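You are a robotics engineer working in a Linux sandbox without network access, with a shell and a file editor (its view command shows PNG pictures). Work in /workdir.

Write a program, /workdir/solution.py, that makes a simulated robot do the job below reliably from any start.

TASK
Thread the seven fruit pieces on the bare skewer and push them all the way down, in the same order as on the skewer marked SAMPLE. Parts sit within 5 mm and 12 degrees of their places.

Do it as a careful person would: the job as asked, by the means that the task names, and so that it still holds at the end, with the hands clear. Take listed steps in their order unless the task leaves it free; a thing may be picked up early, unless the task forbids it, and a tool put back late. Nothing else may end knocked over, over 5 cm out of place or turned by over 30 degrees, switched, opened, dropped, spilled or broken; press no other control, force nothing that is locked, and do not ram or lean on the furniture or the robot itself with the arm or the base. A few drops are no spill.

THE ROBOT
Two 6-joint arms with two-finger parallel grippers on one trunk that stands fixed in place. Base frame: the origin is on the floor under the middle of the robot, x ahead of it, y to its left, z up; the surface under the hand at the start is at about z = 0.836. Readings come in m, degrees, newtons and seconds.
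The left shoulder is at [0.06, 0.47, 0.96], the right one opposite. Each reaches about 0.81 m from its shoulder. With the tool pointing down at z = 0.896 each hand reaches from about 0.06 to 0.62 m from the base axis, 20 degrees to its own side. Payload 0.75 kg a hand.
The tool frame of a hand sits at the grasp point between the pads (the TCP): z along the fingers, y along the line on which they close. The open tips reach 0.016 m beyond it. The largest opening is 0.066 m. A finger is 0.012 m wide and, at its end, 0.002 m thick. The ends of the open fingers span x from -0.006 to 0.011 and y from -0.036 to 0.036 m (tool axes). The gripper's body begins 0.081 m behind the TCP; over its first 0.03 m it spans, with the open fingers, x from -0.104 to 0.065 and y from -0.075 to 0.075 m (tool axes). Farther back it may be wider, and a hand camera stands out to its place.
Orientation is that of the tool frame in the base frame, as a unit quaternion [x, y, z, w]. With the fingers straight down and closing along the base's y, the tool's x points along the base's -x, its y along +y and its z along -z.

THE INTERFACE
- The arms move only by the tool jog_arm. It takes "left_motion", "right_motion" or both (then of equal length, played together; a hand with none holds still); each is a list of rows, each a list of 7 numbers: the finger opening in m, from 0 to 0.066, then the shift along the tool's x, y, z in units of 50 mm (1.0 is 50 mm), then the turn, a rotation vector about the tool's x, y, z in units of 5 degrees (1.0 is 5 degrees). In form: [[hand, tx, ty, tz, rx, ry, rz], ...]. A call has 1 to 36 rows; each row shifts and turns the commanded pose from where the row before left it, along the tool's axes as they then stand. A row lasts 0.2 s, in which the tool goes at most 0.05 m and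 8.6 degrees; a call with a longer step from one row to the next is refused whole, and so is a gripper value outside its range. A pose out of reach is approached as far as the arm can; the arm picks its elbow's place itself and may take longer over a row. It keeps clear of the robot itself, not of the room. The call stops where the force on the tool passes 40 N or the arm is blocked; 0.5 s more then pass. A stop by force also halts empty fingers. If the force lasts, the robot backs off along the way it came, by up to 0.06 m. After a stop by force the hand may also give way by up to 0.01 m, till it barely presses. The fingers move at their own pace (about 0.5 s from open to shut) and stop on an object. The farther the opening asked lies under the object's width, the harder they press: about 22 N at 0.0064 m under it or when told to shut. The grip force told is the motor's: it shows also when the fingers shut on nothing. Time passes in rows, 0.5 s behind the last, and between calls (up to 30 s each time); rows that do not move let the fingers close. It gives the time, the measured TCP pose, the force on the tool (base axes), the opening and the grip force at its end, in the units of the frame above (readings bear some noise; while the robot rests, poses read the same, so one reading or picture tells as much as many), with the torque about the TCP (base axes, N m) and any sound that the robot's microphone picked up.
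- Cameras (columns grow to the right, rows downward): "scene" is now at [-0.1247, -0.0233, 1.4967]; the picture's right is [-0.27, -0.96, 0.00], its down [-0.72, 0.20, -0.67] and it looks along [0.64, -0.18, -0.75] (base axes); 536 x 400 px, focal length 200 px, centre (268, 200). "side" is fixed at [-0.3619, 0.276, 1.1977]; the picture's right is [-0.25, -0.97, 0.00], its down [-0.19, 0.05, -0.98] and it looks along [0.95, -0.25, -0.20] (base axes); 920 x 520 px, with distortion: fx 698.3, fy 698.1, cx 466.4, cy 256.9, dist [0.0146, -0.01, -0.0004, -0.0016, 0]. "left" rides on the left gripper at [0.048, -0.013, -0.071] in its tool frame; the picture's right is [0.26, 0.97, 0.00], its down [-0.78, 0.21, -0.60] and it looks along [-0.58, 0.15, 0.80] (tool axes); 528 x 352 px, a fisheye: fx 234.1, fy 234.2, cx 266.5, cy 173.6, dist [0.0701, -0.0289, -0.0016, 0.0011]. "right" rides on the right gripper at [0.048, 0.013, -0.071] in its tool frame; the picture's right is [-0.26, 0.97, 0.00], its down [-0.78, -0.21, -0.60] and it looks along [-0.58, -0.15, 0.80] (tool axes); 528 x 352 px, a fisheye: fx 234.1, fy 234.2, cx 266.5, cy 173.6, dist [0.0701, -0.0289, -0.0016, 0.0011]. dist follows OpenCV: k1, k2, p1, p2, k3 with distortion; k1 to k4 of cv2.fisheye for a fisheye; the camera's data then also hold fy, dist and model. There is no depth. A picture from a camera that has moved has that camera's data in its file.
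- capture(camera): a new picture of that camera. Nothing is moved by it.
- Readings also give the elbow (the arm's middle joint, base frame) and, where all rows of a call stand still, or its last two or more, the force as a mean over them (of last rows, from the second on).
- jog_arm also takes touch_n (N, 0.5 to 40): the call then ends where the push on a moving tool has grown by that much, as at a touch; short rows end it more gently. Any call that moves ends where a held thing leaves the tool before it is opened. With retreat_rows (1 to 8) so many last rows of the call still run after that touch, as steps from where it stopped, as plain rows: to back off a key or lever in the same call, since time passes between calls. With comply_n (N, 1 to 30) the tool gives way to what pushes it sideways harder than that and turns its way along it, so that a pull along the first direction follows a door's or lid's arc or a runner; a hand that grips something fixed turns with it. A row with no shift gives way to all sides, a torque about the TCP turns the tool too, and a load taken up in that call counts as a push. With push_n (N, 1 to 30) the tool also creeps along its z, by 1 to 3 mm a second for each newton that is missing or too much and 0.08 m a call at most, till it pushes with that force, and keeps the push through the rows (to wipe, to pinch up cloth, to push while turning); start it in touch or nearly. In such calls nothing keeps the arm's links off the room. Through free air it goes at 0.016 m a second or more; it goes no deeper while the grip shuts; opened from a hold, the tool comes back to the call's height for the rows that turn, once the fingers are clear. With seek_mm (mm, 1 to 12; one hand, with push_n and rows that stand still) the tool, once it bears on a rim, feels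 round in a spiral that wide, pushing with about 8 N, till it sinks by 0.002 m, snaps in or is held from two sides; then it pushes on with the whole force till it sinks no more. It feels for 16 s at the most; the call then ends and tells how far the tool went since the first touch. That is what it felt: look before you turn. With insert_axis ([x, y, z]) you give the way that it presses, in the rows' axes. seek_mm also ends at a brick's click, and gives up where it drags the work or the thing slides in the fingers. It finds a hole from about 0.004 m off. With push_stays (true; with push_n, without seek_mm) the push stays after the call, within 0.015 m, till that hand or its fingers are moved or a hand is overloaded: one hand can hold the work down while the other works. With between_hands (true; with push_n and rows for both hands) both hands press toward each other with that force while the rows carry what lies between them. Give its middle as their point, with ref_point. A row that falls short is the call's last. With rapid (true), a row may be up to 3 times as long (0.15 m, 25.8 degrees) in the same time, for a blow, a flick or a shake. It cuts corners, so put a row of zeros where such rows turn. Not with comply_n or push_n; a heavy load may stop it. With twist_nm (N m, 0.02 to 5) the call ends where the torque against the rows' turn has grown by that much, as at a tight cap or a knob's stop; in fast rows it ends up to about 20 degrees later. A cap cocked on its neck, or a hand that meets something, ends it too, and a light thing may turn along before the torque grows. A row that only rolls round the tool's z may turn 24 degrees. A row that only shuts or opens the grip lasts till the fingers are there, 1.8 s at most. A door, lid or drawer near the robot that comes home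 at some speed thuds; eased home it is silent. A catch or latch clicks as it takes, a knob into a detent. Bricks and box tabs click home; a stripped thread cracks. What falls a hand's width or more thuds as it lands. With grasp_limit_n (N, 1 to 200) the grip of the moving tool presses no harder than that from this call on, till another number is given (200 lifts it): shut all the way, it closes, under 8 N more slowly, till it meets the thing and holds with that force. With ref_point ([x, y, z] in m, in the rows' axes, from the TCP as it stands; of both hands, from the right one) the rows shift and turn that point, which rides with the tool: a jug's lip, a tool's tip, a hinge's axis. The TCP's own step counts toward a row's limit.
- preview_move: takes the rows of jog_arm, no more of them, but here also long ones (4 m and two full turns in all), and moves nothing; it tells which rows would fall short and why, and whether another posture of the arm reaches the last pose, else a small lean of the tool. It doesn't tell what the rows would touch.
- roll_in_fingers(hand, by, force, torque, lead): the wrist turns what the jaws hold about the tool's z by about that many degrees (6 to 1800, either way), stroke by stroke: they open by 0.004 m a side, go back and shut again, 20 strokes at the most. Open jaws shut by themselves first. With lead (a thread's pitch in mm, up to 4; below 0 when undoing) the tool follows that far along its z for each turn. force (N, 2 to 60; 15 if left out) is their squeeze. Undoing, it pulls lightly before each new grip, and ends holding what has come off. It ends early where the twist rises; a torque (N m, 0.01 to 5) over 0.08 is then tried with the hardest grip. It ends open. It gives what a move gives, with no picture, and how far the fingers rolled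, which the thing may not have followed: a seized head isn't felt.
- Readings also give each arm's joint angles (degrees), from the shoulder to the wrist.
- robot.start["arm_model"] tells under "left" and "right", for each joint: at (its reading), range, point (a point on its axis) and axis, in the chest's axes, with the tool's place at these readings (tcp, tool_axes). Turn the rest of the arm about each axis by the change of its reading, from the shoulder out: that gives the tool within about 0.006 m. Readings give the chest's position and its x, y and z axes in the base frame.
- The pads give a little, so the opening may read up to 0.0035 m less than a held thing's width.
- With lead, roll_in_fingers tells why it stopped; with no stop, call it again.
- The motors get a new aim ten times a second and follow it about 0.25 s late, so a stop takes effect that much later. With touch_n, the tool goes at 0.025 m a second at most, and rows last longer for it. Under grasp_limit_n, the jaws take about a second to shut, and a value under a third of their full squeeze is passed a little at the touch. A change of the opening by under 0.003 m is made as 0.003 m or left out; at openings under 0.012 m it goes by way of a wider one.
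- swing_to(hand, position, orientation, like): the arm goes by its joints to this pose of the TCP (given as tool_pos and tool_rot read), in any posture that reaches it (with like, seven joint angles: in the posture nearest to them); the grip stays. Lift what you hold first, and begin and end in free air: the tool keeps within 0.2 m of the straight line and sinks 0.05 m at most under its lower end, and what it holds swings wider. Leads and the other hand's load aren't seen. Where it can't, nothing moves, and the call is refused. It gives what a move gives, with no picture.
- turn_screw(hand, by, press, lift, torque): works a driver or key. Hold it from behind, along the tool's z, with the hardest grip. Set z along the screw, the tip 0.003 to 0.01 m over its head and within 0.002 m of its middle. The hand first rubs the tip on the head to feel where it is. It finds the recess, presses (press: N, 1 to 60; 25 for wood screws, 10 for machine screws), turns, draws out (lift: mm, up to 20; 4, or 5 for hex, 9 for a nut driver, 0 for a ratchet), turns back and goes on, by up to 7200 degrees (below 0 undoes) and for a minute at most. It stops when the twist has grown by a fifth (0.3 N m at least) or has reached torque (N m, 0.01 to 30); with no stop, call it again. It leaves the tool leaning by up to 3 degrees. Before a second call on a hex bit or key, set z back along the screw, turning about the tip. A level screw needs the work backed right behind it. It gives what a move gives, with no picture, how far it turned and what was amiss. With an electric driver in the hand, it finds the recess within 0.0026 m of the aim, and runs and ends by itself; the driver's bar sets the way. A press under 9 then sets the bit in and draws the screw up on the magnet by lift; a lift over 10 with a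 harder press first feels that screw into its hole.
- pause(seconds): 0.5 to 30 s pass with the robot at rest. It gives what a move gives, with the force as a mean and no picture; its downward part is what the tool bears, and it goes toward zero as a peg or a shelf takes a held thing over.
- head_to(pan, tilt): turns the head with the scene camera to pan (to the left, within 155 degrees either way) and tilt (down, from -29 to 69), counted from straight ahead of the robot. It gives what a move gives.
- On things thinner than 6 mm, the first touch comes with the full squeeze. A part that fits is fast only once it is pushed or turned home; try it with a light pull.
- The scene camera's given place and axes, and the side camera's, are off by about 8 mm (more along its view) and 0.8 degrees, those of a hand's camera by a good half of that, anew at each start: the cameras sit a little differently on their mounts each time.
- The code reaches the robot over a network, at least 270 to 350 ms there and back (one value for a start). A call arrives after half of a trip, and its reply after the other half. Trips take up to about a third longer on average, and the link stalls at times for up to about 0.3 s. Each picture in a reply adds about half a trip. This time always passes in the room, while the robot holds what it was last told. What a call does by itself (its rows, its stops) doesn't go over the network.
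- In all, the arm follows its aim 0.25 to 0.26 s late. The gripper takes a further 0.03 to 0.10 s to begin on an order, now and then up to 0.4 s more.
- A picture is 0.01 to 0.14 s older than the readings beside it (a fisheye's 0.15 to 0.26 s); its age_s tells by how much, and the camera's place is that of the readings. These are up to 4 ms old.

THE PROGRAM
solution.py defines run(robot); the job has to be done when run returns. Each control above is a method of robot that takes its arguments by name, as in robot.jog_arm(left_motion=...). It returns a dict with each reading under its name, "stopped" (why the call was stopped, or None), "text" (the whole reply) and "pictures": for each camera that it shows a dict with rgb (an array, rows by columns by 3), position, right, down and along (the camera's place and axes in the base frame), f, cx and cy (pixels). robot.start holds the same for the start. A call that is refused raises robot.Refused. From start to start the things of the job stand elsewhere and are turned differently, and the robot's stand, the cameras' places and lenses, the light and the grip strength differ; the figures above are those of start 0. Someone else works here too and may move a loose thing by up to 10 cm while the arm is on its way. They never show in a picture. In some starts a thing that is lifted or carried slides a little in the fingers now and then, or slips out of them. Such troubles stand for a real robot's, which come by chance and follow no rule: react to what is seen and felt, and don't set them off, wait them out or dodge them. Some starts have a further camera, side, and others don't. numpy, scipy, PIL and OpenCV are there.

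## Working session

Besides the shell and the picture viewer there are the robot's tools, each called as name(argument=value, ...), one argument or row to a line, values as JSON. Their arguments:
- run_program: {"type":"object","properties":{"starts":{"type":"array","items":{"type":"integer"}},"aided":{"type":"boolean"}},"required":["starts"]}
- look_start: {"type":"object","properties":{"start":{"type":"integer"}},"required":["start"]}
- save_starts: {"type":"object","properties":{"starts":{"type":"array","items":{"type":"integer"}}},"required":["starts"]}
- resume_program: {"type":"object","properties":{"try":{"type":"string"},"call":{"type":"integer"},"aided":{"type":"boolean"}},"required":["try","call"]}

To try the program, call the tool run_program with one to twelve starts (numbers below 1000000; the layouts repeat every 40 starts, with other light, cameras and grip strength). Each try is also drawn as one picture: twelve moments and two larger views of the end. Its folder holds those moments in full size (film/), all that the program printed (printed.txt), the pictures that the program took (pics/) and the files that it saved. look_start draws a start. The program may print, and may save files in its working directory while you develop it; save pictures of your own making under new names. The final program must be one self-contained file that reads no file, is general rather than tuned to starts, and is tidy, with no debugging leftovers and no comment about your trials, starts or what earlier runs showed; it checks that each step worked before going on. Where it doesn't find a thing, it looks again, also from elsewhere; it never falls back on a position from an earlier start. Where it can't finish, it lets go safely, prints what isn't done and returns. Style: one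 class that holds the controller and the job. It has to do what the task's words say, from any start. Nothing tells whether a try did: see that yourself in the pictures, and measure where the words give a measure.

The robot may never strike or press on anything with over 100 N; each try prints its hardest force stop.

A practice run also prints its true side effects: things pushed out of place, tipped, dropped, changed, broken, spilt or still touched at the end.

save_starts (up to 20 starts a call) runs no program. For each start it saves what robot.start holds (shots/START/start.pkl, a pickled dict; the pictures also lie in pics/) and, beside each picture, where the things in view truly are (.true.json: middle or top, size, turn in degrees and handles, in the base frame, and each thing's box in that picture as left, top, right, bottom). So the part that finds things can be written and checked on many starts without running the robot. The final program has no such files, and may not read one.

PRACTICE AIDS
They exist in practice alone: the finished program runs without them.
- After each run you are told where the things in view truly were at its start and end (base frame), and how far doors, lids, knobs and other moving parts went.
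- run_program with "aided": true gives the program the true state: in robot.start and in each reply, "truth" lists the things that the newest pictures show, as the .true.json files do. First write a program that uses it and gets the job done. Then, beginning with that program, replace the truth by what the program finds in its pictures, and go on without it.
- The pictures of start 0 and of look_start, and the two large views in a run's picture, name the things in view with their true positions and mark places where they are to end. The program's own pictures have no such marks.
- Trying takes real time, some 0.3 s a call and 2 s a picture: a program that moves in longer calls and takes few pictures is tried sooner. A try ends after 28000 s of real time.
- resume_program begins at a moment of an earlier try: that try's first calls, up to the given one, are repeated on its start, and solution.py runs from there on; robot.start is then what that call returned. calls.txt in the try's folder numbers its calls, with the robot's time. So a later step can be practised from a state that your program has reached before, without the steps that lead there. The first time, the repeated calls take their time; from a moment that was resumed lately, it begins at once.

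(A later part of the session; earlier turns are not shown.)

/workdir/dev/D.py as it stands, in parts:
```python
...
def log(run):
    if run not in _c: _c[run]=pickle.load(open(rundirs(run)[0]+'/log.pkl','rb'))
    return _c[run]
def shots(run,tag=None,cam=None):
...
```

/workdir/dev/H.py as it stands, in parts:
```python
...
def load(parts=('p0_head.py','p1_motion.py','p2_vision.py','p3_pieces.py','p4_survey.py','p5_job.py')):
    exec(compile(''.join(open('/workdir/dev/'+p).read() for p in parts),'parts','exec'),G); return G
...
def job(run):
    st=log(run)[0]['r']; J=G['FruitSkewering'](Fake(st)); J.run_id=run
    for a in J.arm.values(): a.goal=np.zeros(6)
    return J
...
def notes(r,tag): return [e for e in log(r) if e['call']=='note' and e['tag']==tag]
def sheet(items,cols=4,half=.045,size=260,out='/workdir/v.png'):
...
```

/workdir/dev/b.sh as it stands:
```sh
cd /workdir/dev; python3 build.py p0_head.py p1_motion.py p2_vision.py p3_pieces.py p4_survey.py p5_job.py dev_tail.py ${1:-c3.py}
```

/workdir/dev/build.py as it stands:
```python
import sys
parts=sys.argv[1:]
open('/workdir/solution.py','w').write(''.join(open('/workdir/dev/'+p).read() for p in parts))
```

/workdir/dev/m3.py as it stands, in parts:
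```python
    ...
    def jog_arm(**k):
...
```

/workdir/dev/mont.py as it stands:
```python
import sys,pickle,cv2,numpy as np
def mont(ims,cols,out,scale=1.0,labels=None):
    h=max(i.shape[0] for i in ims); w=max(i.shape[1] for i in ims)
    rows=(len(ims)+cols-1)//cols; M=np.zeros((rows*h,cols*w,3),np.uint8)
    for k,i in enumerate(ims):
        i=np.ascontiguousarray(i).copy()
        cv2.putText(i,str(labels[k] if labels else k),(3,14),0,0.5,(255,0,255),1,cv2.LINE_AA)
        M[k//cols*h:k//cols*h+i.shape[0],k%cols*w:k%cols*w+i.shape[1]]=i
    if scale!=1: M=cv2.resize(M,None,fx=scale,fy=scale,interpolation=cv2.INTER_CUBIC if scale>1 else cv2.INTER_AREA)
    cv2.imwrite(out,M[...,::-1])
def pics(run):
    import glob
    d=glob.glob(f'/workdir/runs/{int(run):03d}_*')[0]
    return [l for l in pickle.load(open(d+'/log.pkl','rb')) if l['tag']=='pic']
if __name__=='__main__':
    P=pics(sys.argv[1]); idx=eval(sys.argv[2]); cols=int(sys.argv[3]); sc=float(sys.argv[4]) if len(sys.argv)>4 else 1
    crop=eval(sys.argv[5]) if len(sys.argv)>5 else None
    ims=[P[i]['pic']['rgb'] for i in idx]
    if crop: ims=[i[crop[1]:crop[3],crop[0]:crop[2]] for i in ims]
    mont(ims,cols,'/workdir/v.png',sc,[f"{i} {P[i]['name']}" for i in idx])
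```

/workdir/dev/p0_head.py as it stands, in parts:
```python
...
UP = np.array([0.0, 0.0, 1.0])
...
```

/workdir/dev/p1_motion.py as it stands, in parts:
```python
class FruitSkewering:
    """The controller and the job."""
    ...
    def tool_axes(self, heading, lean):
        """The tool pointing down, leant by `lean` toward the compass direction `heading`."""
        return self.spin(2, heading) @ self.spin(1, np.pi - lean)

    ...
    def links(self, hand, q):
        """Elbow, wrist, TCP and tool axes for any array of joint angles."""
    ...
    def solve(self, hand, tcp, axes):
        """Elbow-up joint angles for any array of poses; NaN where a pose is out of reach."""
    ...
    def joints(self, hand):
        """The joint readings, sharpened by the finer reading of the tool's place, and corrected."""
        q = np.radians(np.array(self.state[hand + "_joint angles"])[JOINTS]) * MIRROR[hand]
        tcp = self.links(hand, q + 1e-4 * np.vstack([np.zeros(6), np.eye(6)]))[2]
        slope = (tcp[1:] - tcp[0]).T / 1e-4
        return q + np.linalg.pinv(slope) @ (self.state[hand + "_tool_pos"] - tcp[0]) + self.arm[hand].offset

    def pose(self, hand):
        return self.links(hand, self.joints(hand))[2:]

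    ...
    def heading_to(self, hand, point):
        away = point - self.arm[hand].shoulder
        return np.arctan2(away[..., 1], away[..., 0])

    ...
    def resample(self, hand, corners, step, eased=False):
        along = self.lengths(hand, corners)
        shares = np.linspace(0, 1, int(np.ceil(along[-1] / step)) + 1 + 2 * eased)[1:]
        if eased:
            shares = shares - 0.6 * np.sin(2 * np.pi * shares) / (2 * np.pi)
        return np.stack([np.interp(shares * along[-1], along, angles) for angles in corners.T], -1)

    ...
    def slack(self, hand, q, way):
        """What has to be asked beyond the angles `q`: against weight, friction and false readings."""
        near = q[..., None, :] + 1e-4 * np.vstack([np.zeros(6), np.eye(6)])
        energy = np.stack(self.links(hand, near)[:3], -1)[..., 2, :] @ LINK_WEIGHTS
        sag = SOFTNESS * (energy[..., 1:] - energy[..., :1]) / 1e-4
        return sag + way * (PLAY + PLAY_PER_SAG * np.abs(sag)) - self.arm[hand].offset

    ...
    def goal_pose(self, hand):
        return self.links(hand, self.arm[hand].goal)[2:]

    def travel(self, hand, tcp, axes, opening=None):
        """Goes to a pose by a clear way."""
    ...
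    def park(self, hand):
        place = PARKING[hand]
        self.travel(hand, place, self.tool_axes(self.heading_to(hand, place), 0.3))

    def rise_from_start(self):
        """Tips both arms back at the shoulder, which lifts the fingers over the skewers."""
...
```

```bash
cd /workdir/dev && grep -n "def examine" -A 28 p5_job.py; cat D.py t_cr.py; python3 L.py 19s0 | cut -c1-420 | head -60
```

```text
61:    def examine(self, view, piece, spread):
62-        """Finds how a piece lies; one that is not there is taken off the list."""
63-        self.track_domes(view)
64-        found = self.fit_lying(view, piece.kind, piece.centre, spread)
65-        if found.quality < NEAR_QUALITY[piece.kind] or not self.genuine(view, found):
66-            self.forget(piece)
67-            self.decoys.append(piece)
68-            self.plan_search(piece.centre)
69-            raise self.Setback(f"no {piece.kind} where one was seen")
70-        piece.centre, piece.axes = found.centre, found.axes
71-
72-    def approach(self, piece):
73-        """Brings the open fingers round a piece, looking again at each stage; gives the grasp."""
74-        self.examine(self.view_table(piece.centre, 0.15), piece, 0.006)
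75-        grasp = self.plan_grasp(piece)
76-        for _ in range(4):
77-            self.park(OTHER[grasp.hand])
78-            self.travel(grasp.hand, grasp.tcp + 0.03 * UP, grasp.axes, grasp.opening)
79-            self.examine(self.look(grasp.hand), piece, 0.004)
80-            former, grasp = grasp, self.plan_grasp(piece, grasp)
81-            if grasp.hand == former.hand and np.trace(former.axes.T @ grasp.axes) > 2.96:
82-                break
83-        for attempt in range(4):
84-            if grasp.hand != former.hand or np.trace(former.axes.T @ grasp.axes) < 2.9:
85-                break
86-            self.settle(grasp.hand, grasp.tcp, grasp.axes, 0.001)
87-            view = self.look(grasp.hand)
88-            found = self.fit_near(view, piece.kind, piece.centre, piece.axes, 0.004, 0.2)
89-            if found.quality < NEAR_QUALITY[piece.kind]:
"""dev data access"""
import sys,pickle,cv2,glob,numpy as np
from mont import mont
def rundirs(run):
    if isinstance(run,str):
        a,b=run.split('s'); return glob.glob(f'/workdir/runs/{int(a):03d}_start{b}')
    return sorted(glob.glob(f'/workdir/runs/{int(run):03d}_*'))
def runs(*ns): return [f"{n}s{d.split('start')[-1]}" for n in ns for d in rundirs(n)]
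_c={}
def log(run):
    if run not in _c: _c[run]=pickle.load(open(rundirs(run)[0]+'/log.pkl','rb'))
    return _c[run]
def shots(run,tag=None,cam=None):
    out=[]; files=sorted((f for f in glob.glob(rundirs(run)[0]+'/pics/*.png') if '/000_' not in f),key=lambda f:int(f.split('/')[-1].split('_')[0]))
    caps=[e for e in log(run) if e['call']=='capture']; files=files[len(files)-len(caps):]
    for e,f in zip(caps,files):
        if True:
            c=e['args']['camera']; t=e.get('tag') or '/'.join(e['stack'][:4])
            if (tag is None or tag in t) and (cam is None or cam==c):
                out.append(dict(run=run,file=f,n=e['n'],cam=c,tag=t,meta=e['cams'][c],state=e['state'],truth=e['r'].get('truth'),arm=e.get('arm')))
    return out
def rgb(s): return np.ascontiguousarray(cv2.imread(s['file'])[...,::-1])
def pic(s): return dict(s['meta'],rgb=rgb(s))
def show(S,cols=3,sc=1,out='/workdir/v.png',crop=None):
    ims=[rgb(s) for s in S]
    if crop: ims=[i[crop[1]:crop[3],crop[0]:crop[2]] for i in ims]
    mont(ims,cols,out,sc,[f"{s['run']}:{s['n']} {s['tag'][:20]}" for s in S])
from H import *
rs=sys.argv[1:]
for r in rs:
  J=job(r); prev=None; out=[]; cam=[]; S=[]
  for e in log(r):
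    if e['call']=='capture':
        h=e['args']['camera']; st=e['state']; R=Rot.from_quat(st[h+'_tool_rot']).as_matrix(); cam.append(np.r_[h=='left',(np.array(e['cams'][h]['position'])-st[h+'_tool_pos'])@R*1000])
    if e['call']=='jog_arm':
        h='left' if 'left_motion' in e['args'] else 'right'; J.arm[h].offset=e['arm'][h]['offset']; J.state=e['r']; q=J.joints(h); p=J.pose(h)[0]
        if e['stack'][1]=='set_fingers' and h=='right':
            J.state=prev['r']; q0=J.joints(h); p0=J.pose(h)[0]
            if len(out)<14: out.append(f"{e['n']} {e['stack'][2][:6]} dp{((p-p0)*1000).round(1)} dq{np.degrees(q-q0).round(1)} way{e['arm'][h]['way'].astype(int)} dt{e['r']['clock']-prev['r']['clock']:.1f}")
        if e['stack'][1]=='settle' and e['stack'][2]=='thread': S.append((e['n'],np.degrees(q-e['arm'][h]['goal']),p-J.links(h,e['arm'][h]['goal'])[2],e['arm'][h]['way']))
        prev=e
  cam=np.array(cam); print(r,'camera place spread',cam[cam[:,0]==0].std(0)); print('\n'.join(out))
  Q=np.array([s[1] for s in S]);P=np.array([s[2] for s in S])*1000; print('settle dq mean',Q.mean(0),'std',Q.std(0),'dp',P.mean(0),P.std(0),'succ diff',np.diff(P,axis=0).std(0)/1.41,np.diff(Q,axis=0).std(0)/1.41)
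for s in S[:12]: print(s[0],s[1].round(2),(s[2]*1000).round(1),s[3])

--4 n0 
--40 n0  |43r q1.24 t3 Gr35/110 |45r q1.31 t4 Gr35/108... |49r q1.27 t1[-0.7 -0.6 0.9] Gr35/110 w31 |52r q0.93 t5[-3.9 0.1 0.4]
--52 n0 ..... |62r q0.89 t4[-2.6 0.5 -1.6] |63l q0.61 t6 z1091 s0.44 s0.44 A[6.2 0.2].... |68r q0.88 t5[-2.4 0.6 -1.9] |69l q0.64 t7 z1089 s0.42 s0.41 A[-0.8 -0.2]..... |75r q0.88 t5[-2.4 0.6 -1.8] |76l q0.64 t6 z1089 s0.41 s0.43 A[1.1 -0.7].. |79r q0.89 t5[-2.4 0.6 -2.0] |80l q0.66 t7 z1088 s0.43 s0.44 A[-0.3 0.0] |82r q0.92 t4[-2.6 0.6 -1.6] |83l q0.68 t5 z1070 A[-0.1 -1.6] |85r q0.97 t4[-2.1 1.0 -2.6] |86l q0.64 t
--88 n0 . |92r q1.06 t3. |94r q1.04 t3 w40
--102 n1  |104r q1.43 t2 Gr35/12 |106r q1.45 t2 Gr35/14.. |109r q1.32 t1[1.9 -0.0 -0.0] Gr35/12 w26 |112r q1.02 t0[-2.3 -0.2 -1.6]
--112 n1 .. |119r q1.03 t0[-2.1 0.0 -1.5] |120l q0.87 t3 z1089 s0.37 s0.43 A[1.5 1.0]..... |126r q1.03 t2[-2.0 0.2 -1.8] |127l q0.92 t3 z1089 s0.37 s0.42 A[-1.1 0.3]..... |133r q1.03 t0[-2.1 0.1 -1.5] |134l q0.94 t2 z1089 s0.37 s0.45 A[0.4 1.4].... |139r q1.02 t2[-2.4 -0.1 -1.1] |140l q0.93 t2 z1088 s0.38 s0.44 A[0.2 -0.3] |142r q1.03 t0[-2.1 -0.0 -1.5] |143l q0.80 t2 z1068 A[2.0 -0.0] |145r q1.04 t0[-1.6 0.8 -2.5] |
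--148 n1 .. |153r q1.37 t1 w40
--162 n2  |164r q0.76 t3 Gr40/42 |166r q0.86 t2 Gr40/44.. |169r q0.77 t3[0.1 -1.5 -1.0] Gr40/46 w28 |172r q0.57 t2[-1.6 0.4 -2.3]
--172 n2 .... |181r q0.65 t1[-2.1 -0.3 -1.7] |182l q0.50 t1 z1086 s0.39 s0.46 A[-2.3 -1.2]..... |188r q0.66 t1[-2.0 -0.5 -1.7] |189l q0.60 t4 z1090 s0.38 s0.46 A[1.2 1.9]... |193r q0.66 t1[-2.3 -0.6 -1.4] |194l q0.61 t2 z1091 s0.38 s0.46 A[0.4 -0.3] |196r q0.66 t1[-2.1 -0.5 -1.6] |197l q0.70 t1 z1075 A[0.7 -0.8] |199r q0.72 t2[-1.3 -0.0 -3.0] |200l q0.55 t2 z1041 w50
--202 n2 .. |207r q0.77 t1 w40
--217 n3  |219r q1.31 t1 Gr45/10 |221r q1.30 t3 Gr45/10..... |227r q1.19 t2[1.5 -2.9 4.9] Gr45/10..... |233r q0.93 t9[-1.3 -1.9 2.9] Gr45/12.... |238r q0.86 t10[2.6 1.1 4.6] Gr45/12 w31 |241r q0.76 t8[-0.6 -0.1 2.5]
--241 n3 ..... |251r q0.85 t3[-0.3 -0.3 3.2] |252l q0.52 t3 z1093 s0.45 s0.37 A[5.2 4.9]..... |258r q0.86 t3[-0.4 -1.6 3.1] |259l q0.65 t3 z1095 s0.45 s0.39 A[-0.8 -0.2]..... |265r q0.86 t3[-0.6 -0.2 3.7] |266l q0.76 t4 z1095 s0.46 s0.38 A[1.8 0.6].. |269r q0.87 t5[-0.1 -1.8 2.9] |270l q0.65 t5 z1096 s0.45 s0.38 A[-1.0 1.6]... |274r q0.89 t5[-0.1 -2.0 2.9] |275l q0.70 t5 z1094 s0.45 s0.39 A[0.2 -0.3] |277r q0.88 t5[-
--283 n3 .... |290r q0.85 t4..... |296r q0.98 t2 w40
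--306 n4  |308r q1.23 t3 Gr50/88 |310r q1.05 t3 Gr50/88..... |316r q0.62 t13[-6.5 -4.1 -0.2] Gr45/76.. |319r q0.77 t4[0.6 -5.7 4.2] Gr45/70... |323r q0.61 t10[-5.3 -7.7 3.3] Gr50/62.... |328r q0.73 t8[-0.3 -5.4 1.1] Gr50/54 !!the fingers did not get round the honeydew
--329 n4  |331r q1.17 t3 Gr45/68 |333r q1.06 t4 Gr45/66. |335r q0.71 t7[-4.4 -2.1 1.8] Gr45/64. |337r q0.66 t16[2.8 -2.2 0.4] Gr45/62..... |343r q0.66 t24[-0.4 -6.0 2.6] Gl30/-106 !!the fingers did not get round the honeydew
--344 n4  |346r q1.10 t6 Gl35/-22 |349l q1.22 t1 Gl35/-26. |351l q1.21 t1[1.9 -0.3 4.6] Gl35/-28 w26 |354l q0.95 t4[-1.5 0.1 3.9]
--354 n4 . w48
--359 n4  |362r q1.21 t2 Gr45/40 |364r q1.24 t2 Gr40/38.... |369r q1.16 t0[-1.6 -0.2 0.1] Gr40/38 w26 |372r q0.79 t14[-4.8 -0.3 6.3]
--372 n4 . w48
--377 n4  |379r q1.14 t4 Gr40/104 |381r q1.28 t2 Gr40/104. |383r q1.05 t1[-2.2 -0.1 -1.4] Gr40/106. |385r q1.14 t1[0.1 -0.8 0.4] Gr40/104 w26 |388r q0.81 t2[-1.5 -0.3 0.6]
--388 n4 ..... |398r q0.89 t1[-0.3 -0.2 -1.4] |399l q0.81 t2 z1091 s0.37 s0.41 A[-5.7 -3.5]..... |405r q0.89 t1[-0.3 0.1 -1.5] |406l q0.87 t2 z1092 s0.41 s0.39 A[0.6 0.6] |408r q0.91 t2[-0.1 -0.0 -1.6] |409l q0.84 t1 z1072 A[0.3 -1.6] |411r q0.94 t1[0.1 0.6 -2.1] |412l q0.80 t1 z1040 w48
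--414 n4 .... |421r q1.01 t1 w40
--430 n5  |432r q1.31 t4 Gr50/74 |434r q1.21 t2 Gr50/74... |438r q1.21 t2[-0.4 -1.8 -1.4] Gr50/74 w26 |441r q0.79 t4[-3.7 -0.4 0.5]
--441 n5 ..... |451r q0.77 t6[-4.9 -0.6 4.2] |452l q0.86 t7 z1088 s0.39 s0.36 A[0.8 0.7]..... |458r q0.80 t5[-4.8 -0.2 4.2] |459l q0.89 t6 z1088 s0.42 s0.35 A[-1.6 0.7]..... |465r q0.79 t6[-4.9 -0.1 4.2] |466l q0.92 t7 z1088 s0.39 s0.35 A[1.7 -1.8]..... |472r q0.80 t5[-4.9 -0.2 4.2] |473l q0.91 t6 z1088 s0.41 s0.38 A[-1.7 -0.6]..... |479r q0.81 t5[-4.8 -0.1 4.0] |480l q0.89 t6 z1089 s0.40 s0.36 A[-1.1 1.0]... |484r q
--493 n5 .. |498r q1.08 t2... |502r q1.18 t1 w40
--511 n6  |514l q1.27 t3 Gl25/-36 |516l q1.30 t5 Gl25/-38..... |522l q1.25 t3[1.0 -0.9 0.4] Gl25/-38 w31 |525l q1.10 t3[-1.7 -0.8 1.2]
--525 n6 . w53
--530 n6  |533r q1.28 t2 Gr40/102 |535r q1.29 t3 Gr40/102..... |541r q1.09 t2[2.2 1.6 1.3] Gr40/102... |545r q1.11 t3[0.8 -0.1 0.9] Gr40/102 w31 |548r q0.81 t1[-0.7 0.6 -3.4]
--548 n6 ..... |558r q0.79 t16[-2.3 0.1 4.9] |559l q0.51 t13 z1089 s0.42 s0.41 A[-3.2 -0.4] !!the pineapple turned in the fingers w31
--561 n6 . w53
--567 n6  |569r q1.32 t2 Gr35/40 |571r q1.29 t1 Gr35/40.. |574r q1.25 t1[-0.4 0.4 0.0] Gr35/40 w31 |577r q0.93 t1[-2.9 0.8 -1.8]
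--577 n6 ..... |587r q0.87 t4[-3.4 0.8 -1.1] |588l q0.58 t3 z1088 s0.38 s0.39 A[-8.7 -4.9]..... |594r q0.86 t3[-3.5 1.0 -1.0] |595l q0.66 t4 z1088 s0.42 s0.41 A[0.4 -1.3]..... |601r q0.86 t4[-3.6 0.7 -0.7] |602l q0.66 t4 z1088 s0.43 s0.41 A[1.6 0.0]..... |608r q0.85 t4[-4.4 0.5 0.5] |609l q0.68 t3 z1089 s0.45 s0.37 A[-2.4 -0.5]..... |615r q0.87 t3[-3.6 1.0 -0.9] |616l q0.70 t2 z1089 s0.42 s0.40 A[0.5 -0.8] |618r q0.8
--624 n6 .. |629r q1.16 t1 w40
```

```bash
cd /workdir/dev && python3 -c "
from H import *
sheet([('19s0',n) for n in (227,233,238,241,316,319,323,337,343,369,372,558)],cols=4)
"; python3 L.py 19s20 | cut -c1-330 | head -40
```

```text
--4 n0 
--40 n0  |43l q0.62 t42 !!no way to grasp the pineapple
--43 n0  |46r q1.09 t20 Gr25/58 |48r q1.13 t21 Gr25/58.. |51r q0.89 t35[0.8 -2.5 3.8] Gr20/58.. |54r q0.88 t41[0.2 -0.2 0.3] Gr15/58 w31 |57r q0.81 t27[-4.1 -2.8 -3.3]
--57 n0 . w53
--62 n0  |64r q1.36 t5 Gr40/56 |66r q1.27 t1 Gr40/54..... |72r q1.01 t2[-1.5 -2.3 -0.9] Gr40/52... |76r q0.98 t2[-1.3 -1.8 -0.2] Gr40/50 w31 |79r q0.74 t4[-3.5 -2.2 0.3]
--79 n0 .. |86r q0.95 t2[-3.4 -2.4 0.8] |87l q0.59 t6 z1092 s0.49 s0.24 A[7.5 1.5]..... |93r q0.96 t2[-3.3 -2.3 0.6] |94l q0.65 t5 z1091 s0.49 s0.25 A[-0.1 -1.1].... |99r q0.96 t2[-3.1 -1.7 0.4] |100l q0.69 t3 z1091 s0.50 s0.26 A[0.2 -0.7] |102r q0.95 t2[-3.2 -1.8 0.6] |103l q0.52 t2 z1078 A[0.7 -1.5] |105r q0.92 t3[-3.1 -2.3 -0
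--108 n0 .. |113r q1.02 t3.. |116r q0.97 t3 w40
--125 n1  |127r q1.45 t4 Gr35/38 |129r q1.41 t1 Gr35/38.. |132r q1.28 t3[-1.1 -0.3 -0.3] Gr35/38 w26 |135r q1.12 t1[-3.5 -0.9 0.2]
--135 n1 ..... |145r q1.08 t1[-4.0 -1.1 0.5] |146l q0.83 t2 z1093 s0.50 s0.30 A[0.1 -0.2] |148r q1.09 t2[-3.9 -1.0 0.6] |149l q0.74 t1 z1074 A[1.2 -0.2] |151r q1.07 t2[-3.5 -0.3 -0.2] |152l q0.81 t2 z1039 w48
--154 n1 . |158r q1.16 t1.. |161r q1.23 t1 w40
--169 n2  |171r q0.93 t18 !!no banana where one was seen
--171 n2 
--173 n2  |175r q0.30 t3 !!no banana where one was seen
--175 n2 
--177 n2  |180l q0.45 t90 !!no banana where one was seen
--180 n2 
--183 n2  |185r q0.99 t1 Gr45/70 |187r q0.55 t4 Gr45/70.. |190r q0.45 t3[-2.5 -4.4 1.6] Gr45/68..... |196r q0.39 t9[-2.1 -5.4 -2.5] Gr45/64..... |202r q0.28 t12[-1.3 7.2 -0.5] !!the fingers did not get round the banana
```

View /workdir/v.png

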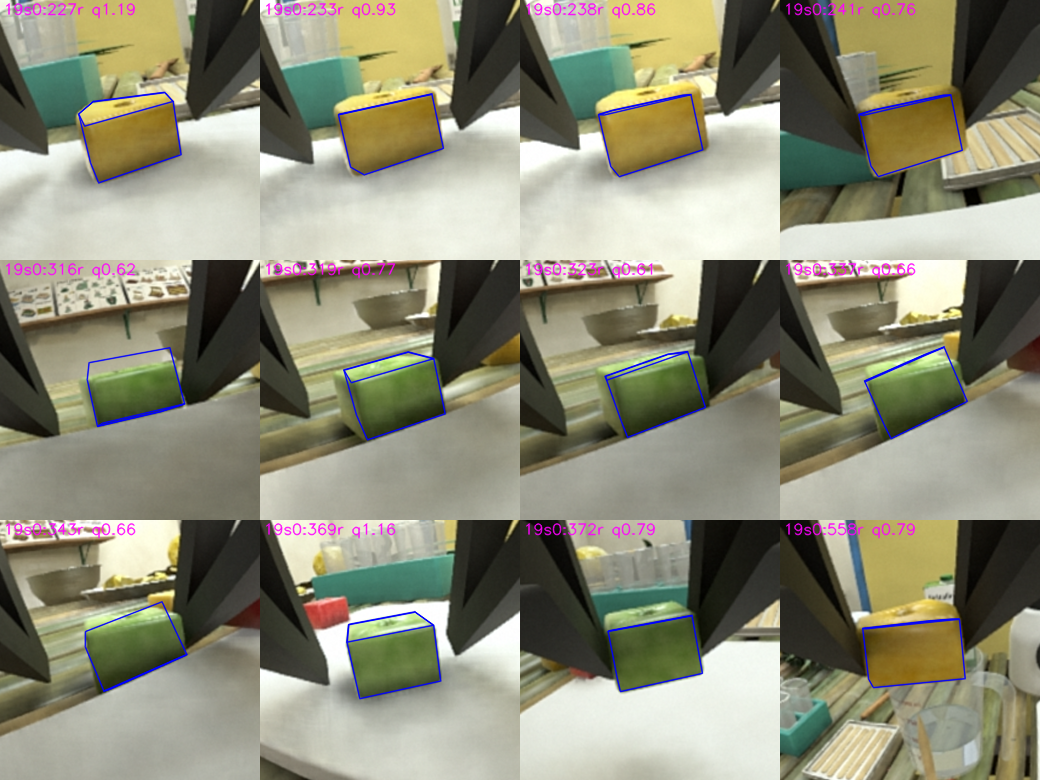

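```bash
cd /workdir/runs && for d in 018_* 019_*; do echo $d $(ls -l --time-style=+%H:%M:%S $d/pics | awk 'NR==2{a=$6} END{print a,$6,NR}') $(stat -c %y $d/log.pkl | cut -c12-19); done; ls -l --time-style=+%H:%M:%S 019_start0 ../solution.py; cd ../dev; python3 -c "
from H import *
for r in ('19s0','19s20'):
    L=log(r); print([(e['n'],round(e['cpu'])) for e in notes(r,'step')])
    import collections
    T=collections.Counter(); N=collections.Counter(); last=0
    for e in L:
        if 'r' in e and 'clock' in e['r']:
            k=e['call']+':'+'/'.join(e.get('stack',['',''])[1:3]); T[k]+=e['r']['clock']-last; N[k]+=1; last=e['r']['clock']
    print([(k,round(v),N[k]) for k,v in T.most_common(14)])
print([k for k in [e for e in L if e['call']=='capture'][0]['r']])
"
```

```text
018_start18 00:00:00 00:00:00 43 12:30:57
018_start19 00:00:00 00:00:00 43 12:31:19
018_start25 00:00:00 00:00:00 43 12:31:16
018_start29 00:00:00 00:00:00 43 12:30:53
018_start32 00:00:00 00:00:00 43 12:30:55
018_start38 00:00:00 00:00:00 43 12:31:00
018_start5 00:00:00 00:00:00 43 12:31:12
018_start7 00:00:00 00:00:00 43 12:31:15
019_start0 00:00:00 00:00:00 373 15:20:18
019_start20 00:00:00 00:00:00 139 15:06:28
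-rw-r--r-- 1 agent agent 82681 14:59:19 ../solution.py

019_start0:
total 5044
-rw-r--r-- 1 agent agent   12830 00:00:00 calls.txt
drwxr-xr-x 2 agent agent    4096 15:20:43 film
-rw-r--r-- 1 agent agent 1501503 00:00:00 film.png
-rw-r--r-- 1 agent agent 3527684 15:20:18 log.pkl
drwxr-xr-x 2 agent agent   20480 15:19:39 pics
-rw-r--r-- 1 agent agent     200 15:20:18 printed.txt
-rw-r--r-- 1 agent agent   82681 14:59:48 solution.py
[(4, 0), (40, 26), (52, 28), (88, 30), (102, 31), (112, 32), (148, 34), (162, 35), (172, 37), (202, 39), (217, 40), (241, 42), (283, 45), (306, 45), (329, 47), (344, 49), (354, 51), (359, 52), (372, 53), (377, 54), (388, 55), (414, 57), (430, 57), (441, 59), (493, 62), (511, 62), (525, 64), (530, 64), (548, 66), (561, 67), (567, 68), (577, 69), (624, 72)]
[('jog_arm:settle/thread', 305, 132), ('jog_arm:travel/move_camera', 188, 42), ('jog_arm:settle/approach', 164, 67), ('jog_arm:travel/park', 101, 16), ('jog_arm:glide/push_down', 75, 45), ('jog_arm:travel/hover', 59, 8), ('jog_arm:glide/thread', 57, 14), ('jog_arm:settle/push_down', 56, 26), ('jog_arm:travel/approach', 55, 13), ('jog_arm:set_fingers/pick_up', 48, 11), ('jog_arm:glide/rise_clear', 40, 17), ('jog_arm:travel/push_down', 31, 7), ('jog_arm:glide/pick_up', 23, 11), ('jog_arm:set_fingers/thread', 22, 7)]
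[(4, 0), (40, 27), (43, 28), (57, 30), (62, 31), (79, 32), (108, 34), (125, 35), (135, 36), (154, 38), (169, 38), (171, 39), (173, 39), (175, 40), (177, 41), (180, 42), (183, 42)]
[('jog_arm:travel/move_camera', 126, 28), ('jog_arm:settle/approach', 62, 26), ('jog_arm:travel/park', 61, 8), ('jog_arm:settle/thread', 35, 16), ('jog_arm:glide/push_down', 21, 11), ('jog_arm:travel/approach', 16, 4), ('jog_arm:glide/thread', 15, 4), ('jog_arm:settle/push_down', 15, 7), ('jog_arm:set_fingers/pick_up', 13, 3), ('jog_arm:travel/hover', 12, 2), ('jog_arm:glide/rise_clear', 11, 4), ('jog_arm:travel/survey', 10, 4), ('jog_arm:travel/push_down', 10, 2), ('jog_arm:travel/lay_down', 7, 1)]
['stopped', 'text', 'taken', 'truth']
```

```bash
cd /workdir/dev; python3 -c "
from H import *
s=[s for s in shots('19s0') if s['n']==233][0]
for t in s['truth']:
    if 'wedge' in t['name']: print(t)
s=[s for s in shots('19s0') if s['n']==558][0]
for t in s['truth']:
    if 'wedge' in t['name'] or 'skewer' in t['name']: print(t)
print(log('19s0')[1]['r']['text'][:1500])
"
```

```text
{'name': 'pineapple wedge', 'centre': [0.527, 0.177, 0.85], 'size': [0.032, 0.034, 0.019], 'yaw': 52.0, 'tilt': 0, 'foot_top_z': [0.84, 0.859]}
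{'name': 'pineapple wedge', 'centre': [0.541, 0.039, 0.858], 'size': [0.032, 0.034, 0.019], 'yaw': 94.0, 'tilt': 0, 'foot_top_z': [0.848, 0.867]}
{'name': 'pineapple wedge', 'centre': [0.481, -0.227, 0.915], 'size': [0.032, 0.034, 0.019], 'yaw': -64.0, 'tilt': 6, 'foot_top_z': [0.904, 0.926]}
{'name': 'pineapple half with the bare skewer', 'centre': [0.481, -0.225, 0.955], 'size': [0.122, 0.122, 0.23], 'yaw': 108.0, 'tilt': 0, 'foot_top_z': [0.84, 1.07]}
{'name': 'pineapple wedge', 'centre': [0.487, -0.225, 1.093], 'size': [0.032, 0.034, 0.019], 'yaw': -59.0, 'tilt': 1, 'foot_top_z': [1.083, 1.103]}
{'name': 'pineapple wedge', 'centre': [0.48, -0.225, 0.972], 'size': [0.032, 0.034, 0.019], 'yaw': 115.0, 'tilt': 5, 'foot_top_z': [0.961, 0.983]}
{'name': 'pineapple wedge', 'centre': [0.481, -0.226, 0.915], 'size': [0.032, 0.034, 0.019], 'yaw': -64.0, 'tilt': 5, 'foot_top_z': [0.904, 0.926]}
{'name': 'sample fruit skewer', 'centre': [0.505, -0.38, 0.955], 'size': [0.122, 0.122, 0.23], 'yaw': -90.0, 'tilt': 0, 'foot_top_z': [0.84, 1.07]}
clock: 1.6
left_tool_pos: [0.2715, 0.0959, 1.1226]
left_tool_rot: [0.002, 0.999, -0.039, 0.024]
left_wrist_force: [2.0, -3.7, 1.2]
left_wrist_torque: [0.06, 0.01, 0.02]
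left_grip_width: 0.066
left_grasp_force: 0.1
left_joint angles: [60.6, 12.4, 0.0, 61.9, -0.2, 100.4, 60.3]
left_elbow: [0.1199, 0.363, 1.2402]
right_tool_pos: [0.3468, -0.2321, 1.072]
right_tool_rot: [-0.002, 1.0, -0.004, -0.009]
right_wrist_force: [0.9, 0.4, -0.6]
right_wrist_torque: [0.01, -0.06, 0.0]
right_grip_width: 0.066
right_grasp_force: 0.2
right_joint angles: [39.6, 3.3, 0.0, 83.7, 0.2, 94.1, 39.3]
right_elbow: [0.119, -0.4211, 1.256]
left joints allow a turn about the tool's z of: [230.0, -110.0]
chest position: [0.0001, -0.0, 0.9601]
chest axes: [[1.0, 0.0, 0.0], [0.0, 1.0, 0.0], [0.0, 0.0, 1.0]]
head pan, tilt: [-15.8, 48.3]
```

```bash
cd /workdir/dev; cat > c4.py <<'EOF'


def run(robot):
    import pickle
    J = FruitSkewering(robot); J.rise_from_start(); J.park('left'); h='right'; arm=J.arm[h]; out=[]; rng=np.random.default_rng(1)
    base=np.array([0.46,-0.23,1.145]); axes=J.tool_axes(J.heading_to(h,base)+0.1,0.66)
    J.travel(h,base+0.02*UP,axes,0.03)
    def go(path,hold,relax):
        ways, far = [], arm.goal
        path=np.vstack([path]+[path[-1]]*(hold+relax))
        for q in path:
            arm.way = np.where((q - far) * arm.way < -0.001, -arm.way, arm.way); far = np.where((q - far) * arm.way > 0, q, far); ways.append(arm.way)
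        ways=np.array(ways)
        if relax: ways[-1]=0
        rows=[]
        for tcp, ax in zip(*J.links(h, path + J.slack(h, path, ways))[2:]):
            rows.append([arm.grip,*(arm.aim[1].T@(tcp-arm.aim[0])/.05).tolist(),*(np.degrees(Rotation.from_matrix(arm.aim[1].T@ax).as_rotvec())/5).tolist()]); arm.aim=tcp,ax
        arm.goal=path[-1]; J.state=robot.jog_arm(right_motion=rows)
    def rec(i,v,tag): out.append(dict(i=i,v=v,tag=tag,q=J.joints(h),goal=arm.goal,p=J.pose(h)[0],g=J.goal_pose(h)[0],way=arm.way,t=J.state['clock']))
    V=[([1,1,.5,0],0,0,.012),([1,1,.5,0],1,1,.012),([1,1,.5,0],3,1,.012),([1,1,.75,.5,.3,.15,.05,0],1,1,.012),([1,1,.6,.3,.1,0],1,1,.025)]
    for i in range(50):
        v=i%5; sh,hold,relax,ru=V[v]; aim=base+np.r_[rng.uniform(-.002,.002,2),0]
        goal, above = J.solve(h, aim + np.outer([0, 0.012], UP), axes[None])
        way = np.where(np.abs(goal - above) > 0.0012, np.sign(goal - above), [1, -1, 1, 1, -1, 1]); run_up = way * np.maximum(np.abs(above - goal), ru)
        go(np.vstack([J.resample(h, np.array([arm.goal, goal - run_up]), 0.015), goal - np.outer(sh, run_up)]),hold,relax); rec(i,v,'a')
        J.state=robot.pause(seconds=1); rec(i,v,'p')
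        go(J.solve(h,aim-np.outer(np.linspace(0,.02,8)[1:],UP),axes[None]),hold,relax); rec(i,v,'d')
    pickle.dump(out,open('o.pkl','wb'))
EOF
sh b.sh c4.py
```

```text
(no output)
```

run_program(
  starts=[0,20,7],
)

```text
start 0: the program ran to its end; ended at 392 s after 156 calls; force stops 0; side effects: none; picture: runs/020_start0/film.png
truly, at the start (base frame, m): pineapple half with the bare skewer middle [0.48, -0.226, 0.955], turned 108.0 degrees; pineapple wedge middle [0.527, 0.177, 0.85], turned 52.0 degrees; watermelon cube middle [0.446, 0.051, 0.858], turned 103.0 degrees; banana slice middle [0.54, -0.009, 0.858], turned -104.0 degrees; pineapple wedge middle [0.541, 0.04, 0.858], turned 95.0 degrees; honeydew cube middle [0.41, 0.161, 0.85], turned -174.0 degrees; watermelon cube middle [0.498, 0.118, 0.858], turned 68.0 degrees; pineapple wedge middle [0.419, -0.017, 0.858], turned 20.0 degrees; sample fruit skewer middle [0.505, -0.38, 0.955], turned -90.0 degrees; small white fruit board middle [0.48, 0.025, 0.844], turned -90.0 degrees; kitchen scale tare button middle [0.624, -0.415, 0.859], slid to -0.0 (shut 0.0, open 0.002); measuring jug middle [0.695, -0.165, 0.913], turned -110.0 degrees; ice lolly mould middle [0.667, 0.105, 0.888], turned -90.0 degrees; ice lolly mould middle [0.667, 0.165, 0.888], turned -90.0 degrees; lolly stick middle [0.674, -0.052, 0.844], turned -89.0 degrees; kitchen scale middle [0.71, -0.36, 0.849], turned -90.0 degrees
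truly, at the end (base frame, m): pineapple half with the bare skewer middle [0.48, -0.226, 0.955], turned 108.0 degrees; pineapple wedge middle [0.527, 0.177, 0.85], turned 52.0 degrees; watermelon cube middle [0.446, 0.051, 0.858], turned 103.0 degrees; banana slice middle [0.54, -0.009, 0.858], turned -104.0 degrees; pineapple wedge middle [0.541, 0.04, 0.858], turned 95.0 degrees; honeydew cube middle [0.41, 0.161, 0.85], turned -174.0 degrees; watermelon cube middle [0.498, 0.118, 0.858], turned 68.0 degrees; pineapple wedge middle [0.419, -0.017, 0.858], turned 20.0 degrees; sample fruit skewer middle [0.505, -0.38, 0.955], turned -90.0 degrees; measuring jug middle [0.695, -0.165, 0.913], turned -110.0 degrees; kitchen scale tare button middle [0.624, -0.415, 0.859], slid to -0.0 (shut 0.0, open 0.002); small white fruit board middle [0.48, 0.025, 0.844], turned -90.0 degrees; kitchen scale middle [0.71, -0.36, 0.849], turned -90.0 degrees; lolly stick middle [0.674, -0.052, 0.844], turned -89.0 degrees; lolly stick middle [0.677, -0.037, 0.844], turned -91.0 degrees; lolly stick middle [0.674, -0.023, 0.844], turned -89.0 degrees
truly, parts that move: kitchen scale tare button slides from 0 (shut) to 2 (open) mm: -0 at the start, -0 to -0 on the way, -0 at the end

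start 20: the program ran to its end; ended at 386 s after 156 calls; force stops 0; side effects: none; picture: runs/020_start20/film.png
truly, at the start (base frame, m): pineapple half with the bare skewer middle [0.44, -0.18, 0.955], turned -90.0 degrees; pineapple wedge middle [0.425, -0.072, 0.858], turned 5.0 degrees; watermelon cube middle [0.319, 0.091, 0.854], turned -161.0 degrees; banana slice middle [0.385, 0.177, 0.85], turned -13.0 degrees; pineapple wedge middle [0.327, -0.133, 0.849], turned 149.0 degrees; honeydew cube middle [0.417, 0.059, 0.858], turned 21.0 degrees; watermelon cube middle [0.31, -0.001, 0.85], turned -51.0 degrees; pineapple wedge middle [0.516, 0.038, 0.858], turned 90.0 degrees; small white fruit board middle [0.43, 0.025, 0.844], turned -90.0 degrees; sample fruit skewer middle [0.438, -0.428, 0.955], turned -95.0 degrees; measuring jug middle [0.645, -0.165, 0.913], turned -110.0 degrees; kitchen scale tare button middle [0.574, -0.415, 0.859], slid to -0.0 (shut 0.0, open 0.002); ice lolly mould middle [0.617, 0.105, 0.888], turned -90.0 degrees; lolly stick middle [0.624, -0.052, 0.844], turned -89.0 degrees; ice lolly mould middle [0.617, 0.165, 0.888], turned -90.0 degrees; lolly stick middle [0.627, -0.037, 0.844], turned -91.0 degrees
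truly, at the end (base frame, m): pineapple half with the bare skewer middle [0.466, -0.151, 0.955], turned -90.0 degrees; pineapple wedge middle [0.425, -0.072, 0.858], turned 5.0 degrees; watermelon cube middle [0.319, 0.091, 0.854], turned -161.0 degrees; banana slice middle [0.385, 0.177, 0.85], turned -13.0 degrees; pineapple wedge middle [0.327, -0.133, 0.849], turned 149.0 degrees; honeydew cube middle [0.417, 0.059, 0.858], turned 21.0 degrees; watermelon cube middle [0.31, -0.001, 0.85], turned -51.0 degrees; pineapple wedge middle [0.516, 0.038, 0.858], turned 90.0 degrees; measuring jug middle [0.645, -0.165, 0.913], turned -110.0 degrees; sample fruit skewer middle [0.438, -0.428, 0.955], turned -95.0 degrees; kitchen scale tare button middle [0.574, -0.415, 0.859], slid to -0.0 (shut 0.0, open 0.002); kitchen scale middle [0.66, -0.36, 0.849], turned -90.0 degrees; lolly stick middle [0.624, -0.052, 0.844], turned -89.0 degrees; small white fruit board middle [0.43, 0.025, 0.844], turned -90.0 degrees; lolly stick middle [0.627, -0.037, 0.844], turned -91.0 degrees; blender speed dial middle [0.773, -0.31, 0.924], turned to 0.0 degrees (shut 0.0, open 120.0)
truly, parts that move: kitchen scale tare button slides from 0 (shut) to 2 (open) mm: -0 at the start, -0 to -0 on the way, -0 at the end; blender speed dial turns from 0 (shut) to 120 (open) degrees: 0 at the start, 0 to 0 on the way, 0 at the end

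start 7: the program ran to its end; ended at 386 s after 156 calls; force stops 0; side effects: none; picture: runs/020_start7/film.png
truly, at the start (base frame, m): pineapple half with the bare skewer middle [0.44, -0.03, 0.955], turned -90.0 degrees; pineapple wedge middle [0.405, 0.063, 0.854], turned -86.0 degrees; watermelon cube middle [0.426, 0.173, 0.858], turned 123.0 degrees; banana slice middle [0.322, 0.218, 0.852], turned -85.0 degrees; pineapple wedge middle [0.34, 0.059, 0.85], turned -47.0 degrees; honeydew cube middle [0.498, 0.328, 0.85], turned -118.0 degrees; watermelon cube middle [0.459, 0.099, 0.858], turned 35.0 degrees; pineapple wedge middle [0.342, 0.319, 0.85], turned -51.0 degrees; small white fruit board middle [0.43, 0.175, 0.844], turned -90.0 degrees; sample fruit skewer middle [0.439, -0.221, 0.955], turned -90.0 degrees; ice lolly mould middle [0.617, 0.255, 0.888], turned -90.0 degrees; ice lolly mould middle [0.617, 0.315, 0.888], turned -90.0 degrees; lolly stick middle [0.625, 0.172, 0.844], turned -90.0 degrees; lolly stick middle [0.624, 0.142, 0.844], turned -91.0 degrees; lolly stick middle [0.627, 0.157, 0.844], turned -89.0 degrees; lolly stick middle [0.624, 0.127, 0.844], turned -89.0 degrees
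truly, at the end (base frame, m): pineapple half with the bare skewer middle [0.44, -0.03, 0.955], turned -90.0 degrees; pineapple wedge middle [0.405, 0.063, 0.854], turned -86.0 degrees; watermelon cube middle [0.426, 0.173, 0.858], turned 123.0 degrees; banana slice middle [0.322, 0.218, 0.852], turned -85.0 degrees; pineapple wedge middle [0.34, 0.059, 0.85], turned -47.0 degrees; honeydew cube middle [0.498, 0.328, 0.85], turned -118.0 degrees; watermelon cube middle [0.459, 0.099, 0.858], turned 35.0 degrees; pineapple wedge middle [0.342, 0.319, 0.85], turned -51.0 degrees; sample fruit skewer middle [0.439, -0.221, 0.955], turned -90.0 degrees; kitchen scale tare button middle [0.574, -0.265, 0.859], slid to -0.0 (shut 0.0, open 0.002); dial middle [0.62, -0.39, 0.888], turned to 0.0 degrees (shut 0.0, open 355.0); kitchen scale middle [0.66, -0.21, 0.849], turned -90.0 degrees; kitchen timer middle [0.62, -0.39, 0.857], turned -90.0 degrees; small white fruit board middle [0.43, 0.175, 0.844], turned -90.0 degrees; measuring jug middle [0.645, -0.015, 0.913], turned -110.0 degrees; blender speed dial middle [0.772, -0.16, 0.924], turned to 0.0 degrees (shut 0.0, open 120.0)
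truly, parts that move: kitchen scale tare button slides from 0 (shut) to 2 (open) mm: -0 at the start, -0 to -0 on the way, -0 at the end; dial turns from 0 (shut) to 355 (open) degrees: 0 at the start, 0 to 0 on the way, 0 at the end; blender speed dial turns from 0 (shut) to 120 (open) degrees: 0 at the start, 0 to 0 on the way, 0 at the end
```

```bash
cd /workdir/dev; cat > t_e.py <<'EOF'
from H import *
import glob
for d in sorted(glob.glob('/workdir/runs/%s_*'%sys.argv[1])):
    O=pickle.load(open(d+'/o.pkl','rb')); A,P,D=[[o for o in O if o['tag']==t] for t in 'apd']
    print(d[-10:])
    for v in range(5):
        a,p,dd=[np.array([(o['p']-o['g'])*1000 for o in X if o['v']==v]) for X in (A,P,D)]
        qa=np.degrees([o['q']-o['goal'] for o in A if o['v']==v])
        print(v,'arr',a.mean(0).round(1),a.std(0).round(2),'creep',(p-a).mean(0).round(1),'desc',(dd-p).mean(0).round(1),(dd-p).std(0).round(2),'q',qa.std(0).round(2))
print([ (round(o['g'][0]*1000,1),round((o['p']-o['g'])[0]*1000,1)) for o in A if o['v']==2]); print(A[0]['way'],D[0]['way'])
EOF
python3 t_e.py 020
```

```text
020_start0
0 arr [-3.6 -2.6  0.7] [3.47 2.91 2.11] creep [-0.3  0.1 -0.1] desc [-0.4  0.3  0.2] [0.59 0.57 0.46] q [0.28 0.81 0.57 0.38 0.32 0.45]
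1 arr [-4.  -2.4  1. ] [4.05 2.3  1.63] creep [-0.1 -0.   0.1] desc [-0.9  0.6  0.2] [0.83 0.79 0.83] q [0.13 0.83 0.67 0.28 0.23 0.27]
2 arr [-4.6 -3.2  0.5] [3.59 2.71 1.68] creep [-0.  -0.1  0.3] desc [-0.8  1.   0.3] [0.71 0.71 0.88] q [0.19 0.79 0.6  0.25 0.28 0.29]
3 arr [-5.1 -2.8  1.1] [3.76 2.31 2.04] creep [-0.2 -0.1  0.1] desc [-0.5  0.2 -0.2] [0.76 0.6  1.11] q [0.16 0.8  0.58 0.36 0.28 0.33]
4 arr [-5.2 -2.6  0.9] [3.74 2.24 2.12] creep [ 0.  -0.2  0.1] desc [-0.7  0.3  0.4] [1.1  0.61 0.7 ] q [0.13 0.83 0.6  0.23 0.24 0.2 ]
20_start20
0 arr [-3.8 -2.7  0. ] [3.57 2.29 1.99] creep [-0.3  0.2 -0.3] desc [-0.2  0.3  0.4] [0.48 0.33 0.41] q [0.17 0.81 0.6  0.31 0.25 0.27]
1 arr [-4.2 -2.1  0.2] [3.57 2.47 1.81] creep [-0.  -0.1  0.1] desc [-1.1  0.5 -0. ] [0.95 0.42 0.51] q [0.18 0.82 0.65 0.28 0.15 0.31]
2 arr [-4.7 -2.7  0. ] [3.58 2.36 1.85] creep [-0.  -0.1  0.2] desc [-0.7  0.7  0.2] [0.39 0.52 0.46] q [0.18 0.8  0.61 0.32 0.21 0.32]
3 arr [-4.8 -2.7  0.6] [3.18 2.67 2.  ] creep [-0.   0.   0.2] desc [-0.7  0.6 -0.1] [0.44 0.49 0.71] q [0.19 0.79 0.6  0.22 0.18 0.33]
4 arr [-4.5 -3.3  0.7] [3.71 2.15 2.02] creep [ 0.  -0.2  0.1] desc [-1.4  0.5 -0.4] [0.75 0.43 0.54] q [0.13 0.8  0.58 0.28 0.21 0.22]
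020_start7
0 arr [-3.6 -2.7  0.4] [3.54 2.44 2.03] creep [-0.4  0.2 -0.2] desc [-0.3  0.1  0.6] [0.37 0.39 0.47] q [0.18 0.83 0.62 0.28 0.16 0.36]
1 arr [-4.5 -2.6  0.5] [4.11 2.52 1.79] creep [-0.  -0.1  0.2] desc [-0.4  0.5  0.3] [0.89 0.83 0.81] q [0.14 0.89 0.73 0.26 0.21 0.26]
2 arr [-4.7 -3.3  0.1] [4.   2.45 1.83] creep [-0.2  0.   0.2] desc [-0.5  0.6  0.3] [0.71 0.68 0.8 ] q [0.16 0.87 0.68 0.31 0.24 0.3 ]
3 arr [-4.8 -3.2  0.9] [3.96 2.49 1.82] creep [-0.   0.1  0.2] desc [-0.4  0.5  0.1] [0.47 0.54 0.71] q [0.17 0.83 0.63 0.36 0.28 0.33]
4 arr [-5.1 -2.7  1. ] [3.64 2.35 1.88] creep [-0.1 -0.   0.2] desc [-0.6  0.4  0.2] [0.51 0.34 0.57] q [0.17 0.8  0.59 0.33 0.23 0.35]
[(np.float64(459.2), np.float64(1.8)), (np.float64(459.2), np.float64(0.5)), (np.float64(461.8), np.float64(-2.3)), (np.float64(460.5), np.float64(-2.0)), (np.float64(461.4), np.float64(-3.9)), (np.float64(458.8), np.float64(-5.7)), (np.float64(461.3), np.float64(-7.6)), (np.float64(460.4), np.float64(-8.3)), (np.float64(461.3), np.float64(-9.5)), (np.float64(459.0), np.float64(-10.4))]
[ 1. -1.  1.  1. -1. -1.] [ 1. -1.  1.  1. -1. -1.]
```

```bash
cd /workdir/dev; cat > t_e2.py <<'EOF'
from H import *
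import glob
for d in sorted(glob.glob('/workdir/runs/020_*')):
    O=pickle.load(open(d+'/o.pkl','rb')); A=[o for o in O if o['tag']=='a']
    E=np.array([(o['p']-o['g'])*1000 for o in A]); Q=np.degrees([o['q']-o['goal'] for o in A]); t=np.arange(50); X=np.c_[t,t*t/50,np.eye(5)[t%5]]
    c=np.linalg.lstsq(X,E,rcond=None)[0]; R=E-X@c; cq=np.linalg.lstsq(X,Q,rcond=None)[0]
    print(d[-8:],'drift',c[0],c[1],'dq',cq[0],[R[v::5].std(0).round(2) for v in range(5)], (Q-X@cq).std(0))
r='19s0'; J=job(r); out=[]
for e in log(r):
    if e['call']=='jog_arm' and 'right_motion' in e['args'] and e['stack'][1]=='travel' and e['stack'][2] in('hover',):
        h='right'; J.arm[h].offset=e['arm'][h]['offset']; J.state=e['r']; print(e['n'],((J.pose(h)[0]-J.links(h,e['arm'][h]['goal'])[2])*1000).round(1),np.degrees(J.joints(h)-e['arm'][h]['goal']).round(1))
print([e['n'] for e in log(r) if e['call']=='swing_to'])
EOF
python3 t_e2.py; head -c 900 ../runs/020_start0/calls.txt
```

```text
0_start0 drift [-0.284 -0.233  0.126] [0.03  0.066 0.001] dq [-0.02  -0.063  0.048  0.03   0.024 -0.032] [array([0.74, 0.79, 0.44]), array([0.84, 0.71, 0.62]), array([0.68, 0.66, 0.62]), array([0.43, 0.54, 0.74]), array([0.83, 0.34, 0.64])] [0.114 0.11  0.159 0.156 0.161 0.165]
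_start20 drift [-0.225 -0.138  0.138] [-0.018 -0.024 -0.006] dq [-0.013 -0.051  0.037  0.031  0.009 -0.025] [array([0.38, 0.38, 0.25]), array([0.51, 0.52, 0.39]), array([0.37, 0.6 , 0.46]), array([0.56, 0.59, 0.59]), array([0.39, 0.82, 0.3 ])] [0.095 0.076 0.137 0.124 0.142 0.119]
0_start7 drift [-0.282 -0.172  0.155] [ 0.016  0.005 -0.03 ] dq [-0.013 -0.065  0.05   0.029  0.008 -0.037] [array([0.52, 0.43, 0.47]), array([0.66, 0.37, 0.57]), array([0.55, 0.78, 0.37]), array([0.35, 0.39, 0.52]), array([0.49, 0.29, 0.3 ])] [0.076 0.081 0.118 0.12  0.133 0.134]
53 [ 2.2  0.5 -2.5] [-0.   0.6 -0.4 -0.2  0.1 -0.1]
113 [ 1.1  0.7 -2.3] [-0.   0.2  0.1  0.1 -0.3 -0.4]
173 [ 1.9  1.4 -2.3] [ 0.1  0.6 -0.4 -0.2  0.1  0. ]
242 [ 2.4  1.9 -2.4] [-0.   0.8 -0.6  0.4  0.3 -0.8]
389 [ 3.1 -0.5 -1.6] [-0.2  0.5 -0.3  0.  -0.1 -0.6]
442 [ 2.9  1.7 -2. ] [-0.1  0.6 -0.2  0.6 -0.6 -0.7]
549 [ 3.9 -1.2 -2.4] [-0.5  0.5 -0.2  0.4 -0.3 -1. ]
578 [ 4.4  0.3 -1.4] [-0.5  0.9 -1.   0.7  0.4 -1. ]
[2, 4]
1 1.6 s jog_arm
2 2.6 s swing_to
3 4.3 s jog_arm
4 5.5 s swing_to
5 10.1 s jog_arm
6 13.1 s jog_arm
7 15.1 s jog_arm
8 17.0 s pause
9 19.3 s jog_arm
10 22.0 s jog_arm
11 23.9 s pause
12 26.6 s jog_arm
13 29.7 s jog_arm
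14 31.6 s pause
15 34.7 s jog_arm
16 38.2 s jog_arm
17 40.1 s pause
18 42.8 s jog_arm
19 45.9 s jog_arm
20 47.9 s pause
21 50.6 s jog_arm
22 52.9 s jog_arm
23 54.8 s pause
24 57.1 s jog_arm
25 59.9 s jog_arm
26 61.7 s pause
27 64.4 s jog_arm
28 67.5 s jog_arm
29 69.3 s pause
30 72.6 s jog_arm
31 76.1 s jog_arm
32 78.0 s pause
33 80.8 s jog_arm
34 84.0 s jog_arm
35 85.9 s pause
36 88.6 s jog_arm
37 90.9 s jog_arm
38 92.8 s pause
39 95.0 s jog_arm
40 97.8 s jog_arm
41 99.7 s pause
42 102.4 s jog_arm
43 105.5 s jog_arm
44 107.4 s pause
45 110.5 s jog_arm
46 114.2 s jog_arm
47 116.1 s pause
48 118.7 s jog_arm
49 121.8 s jog_arm
50 123.8 s pause
51 126.5 s jog_arm
52 129.1 s jo
```

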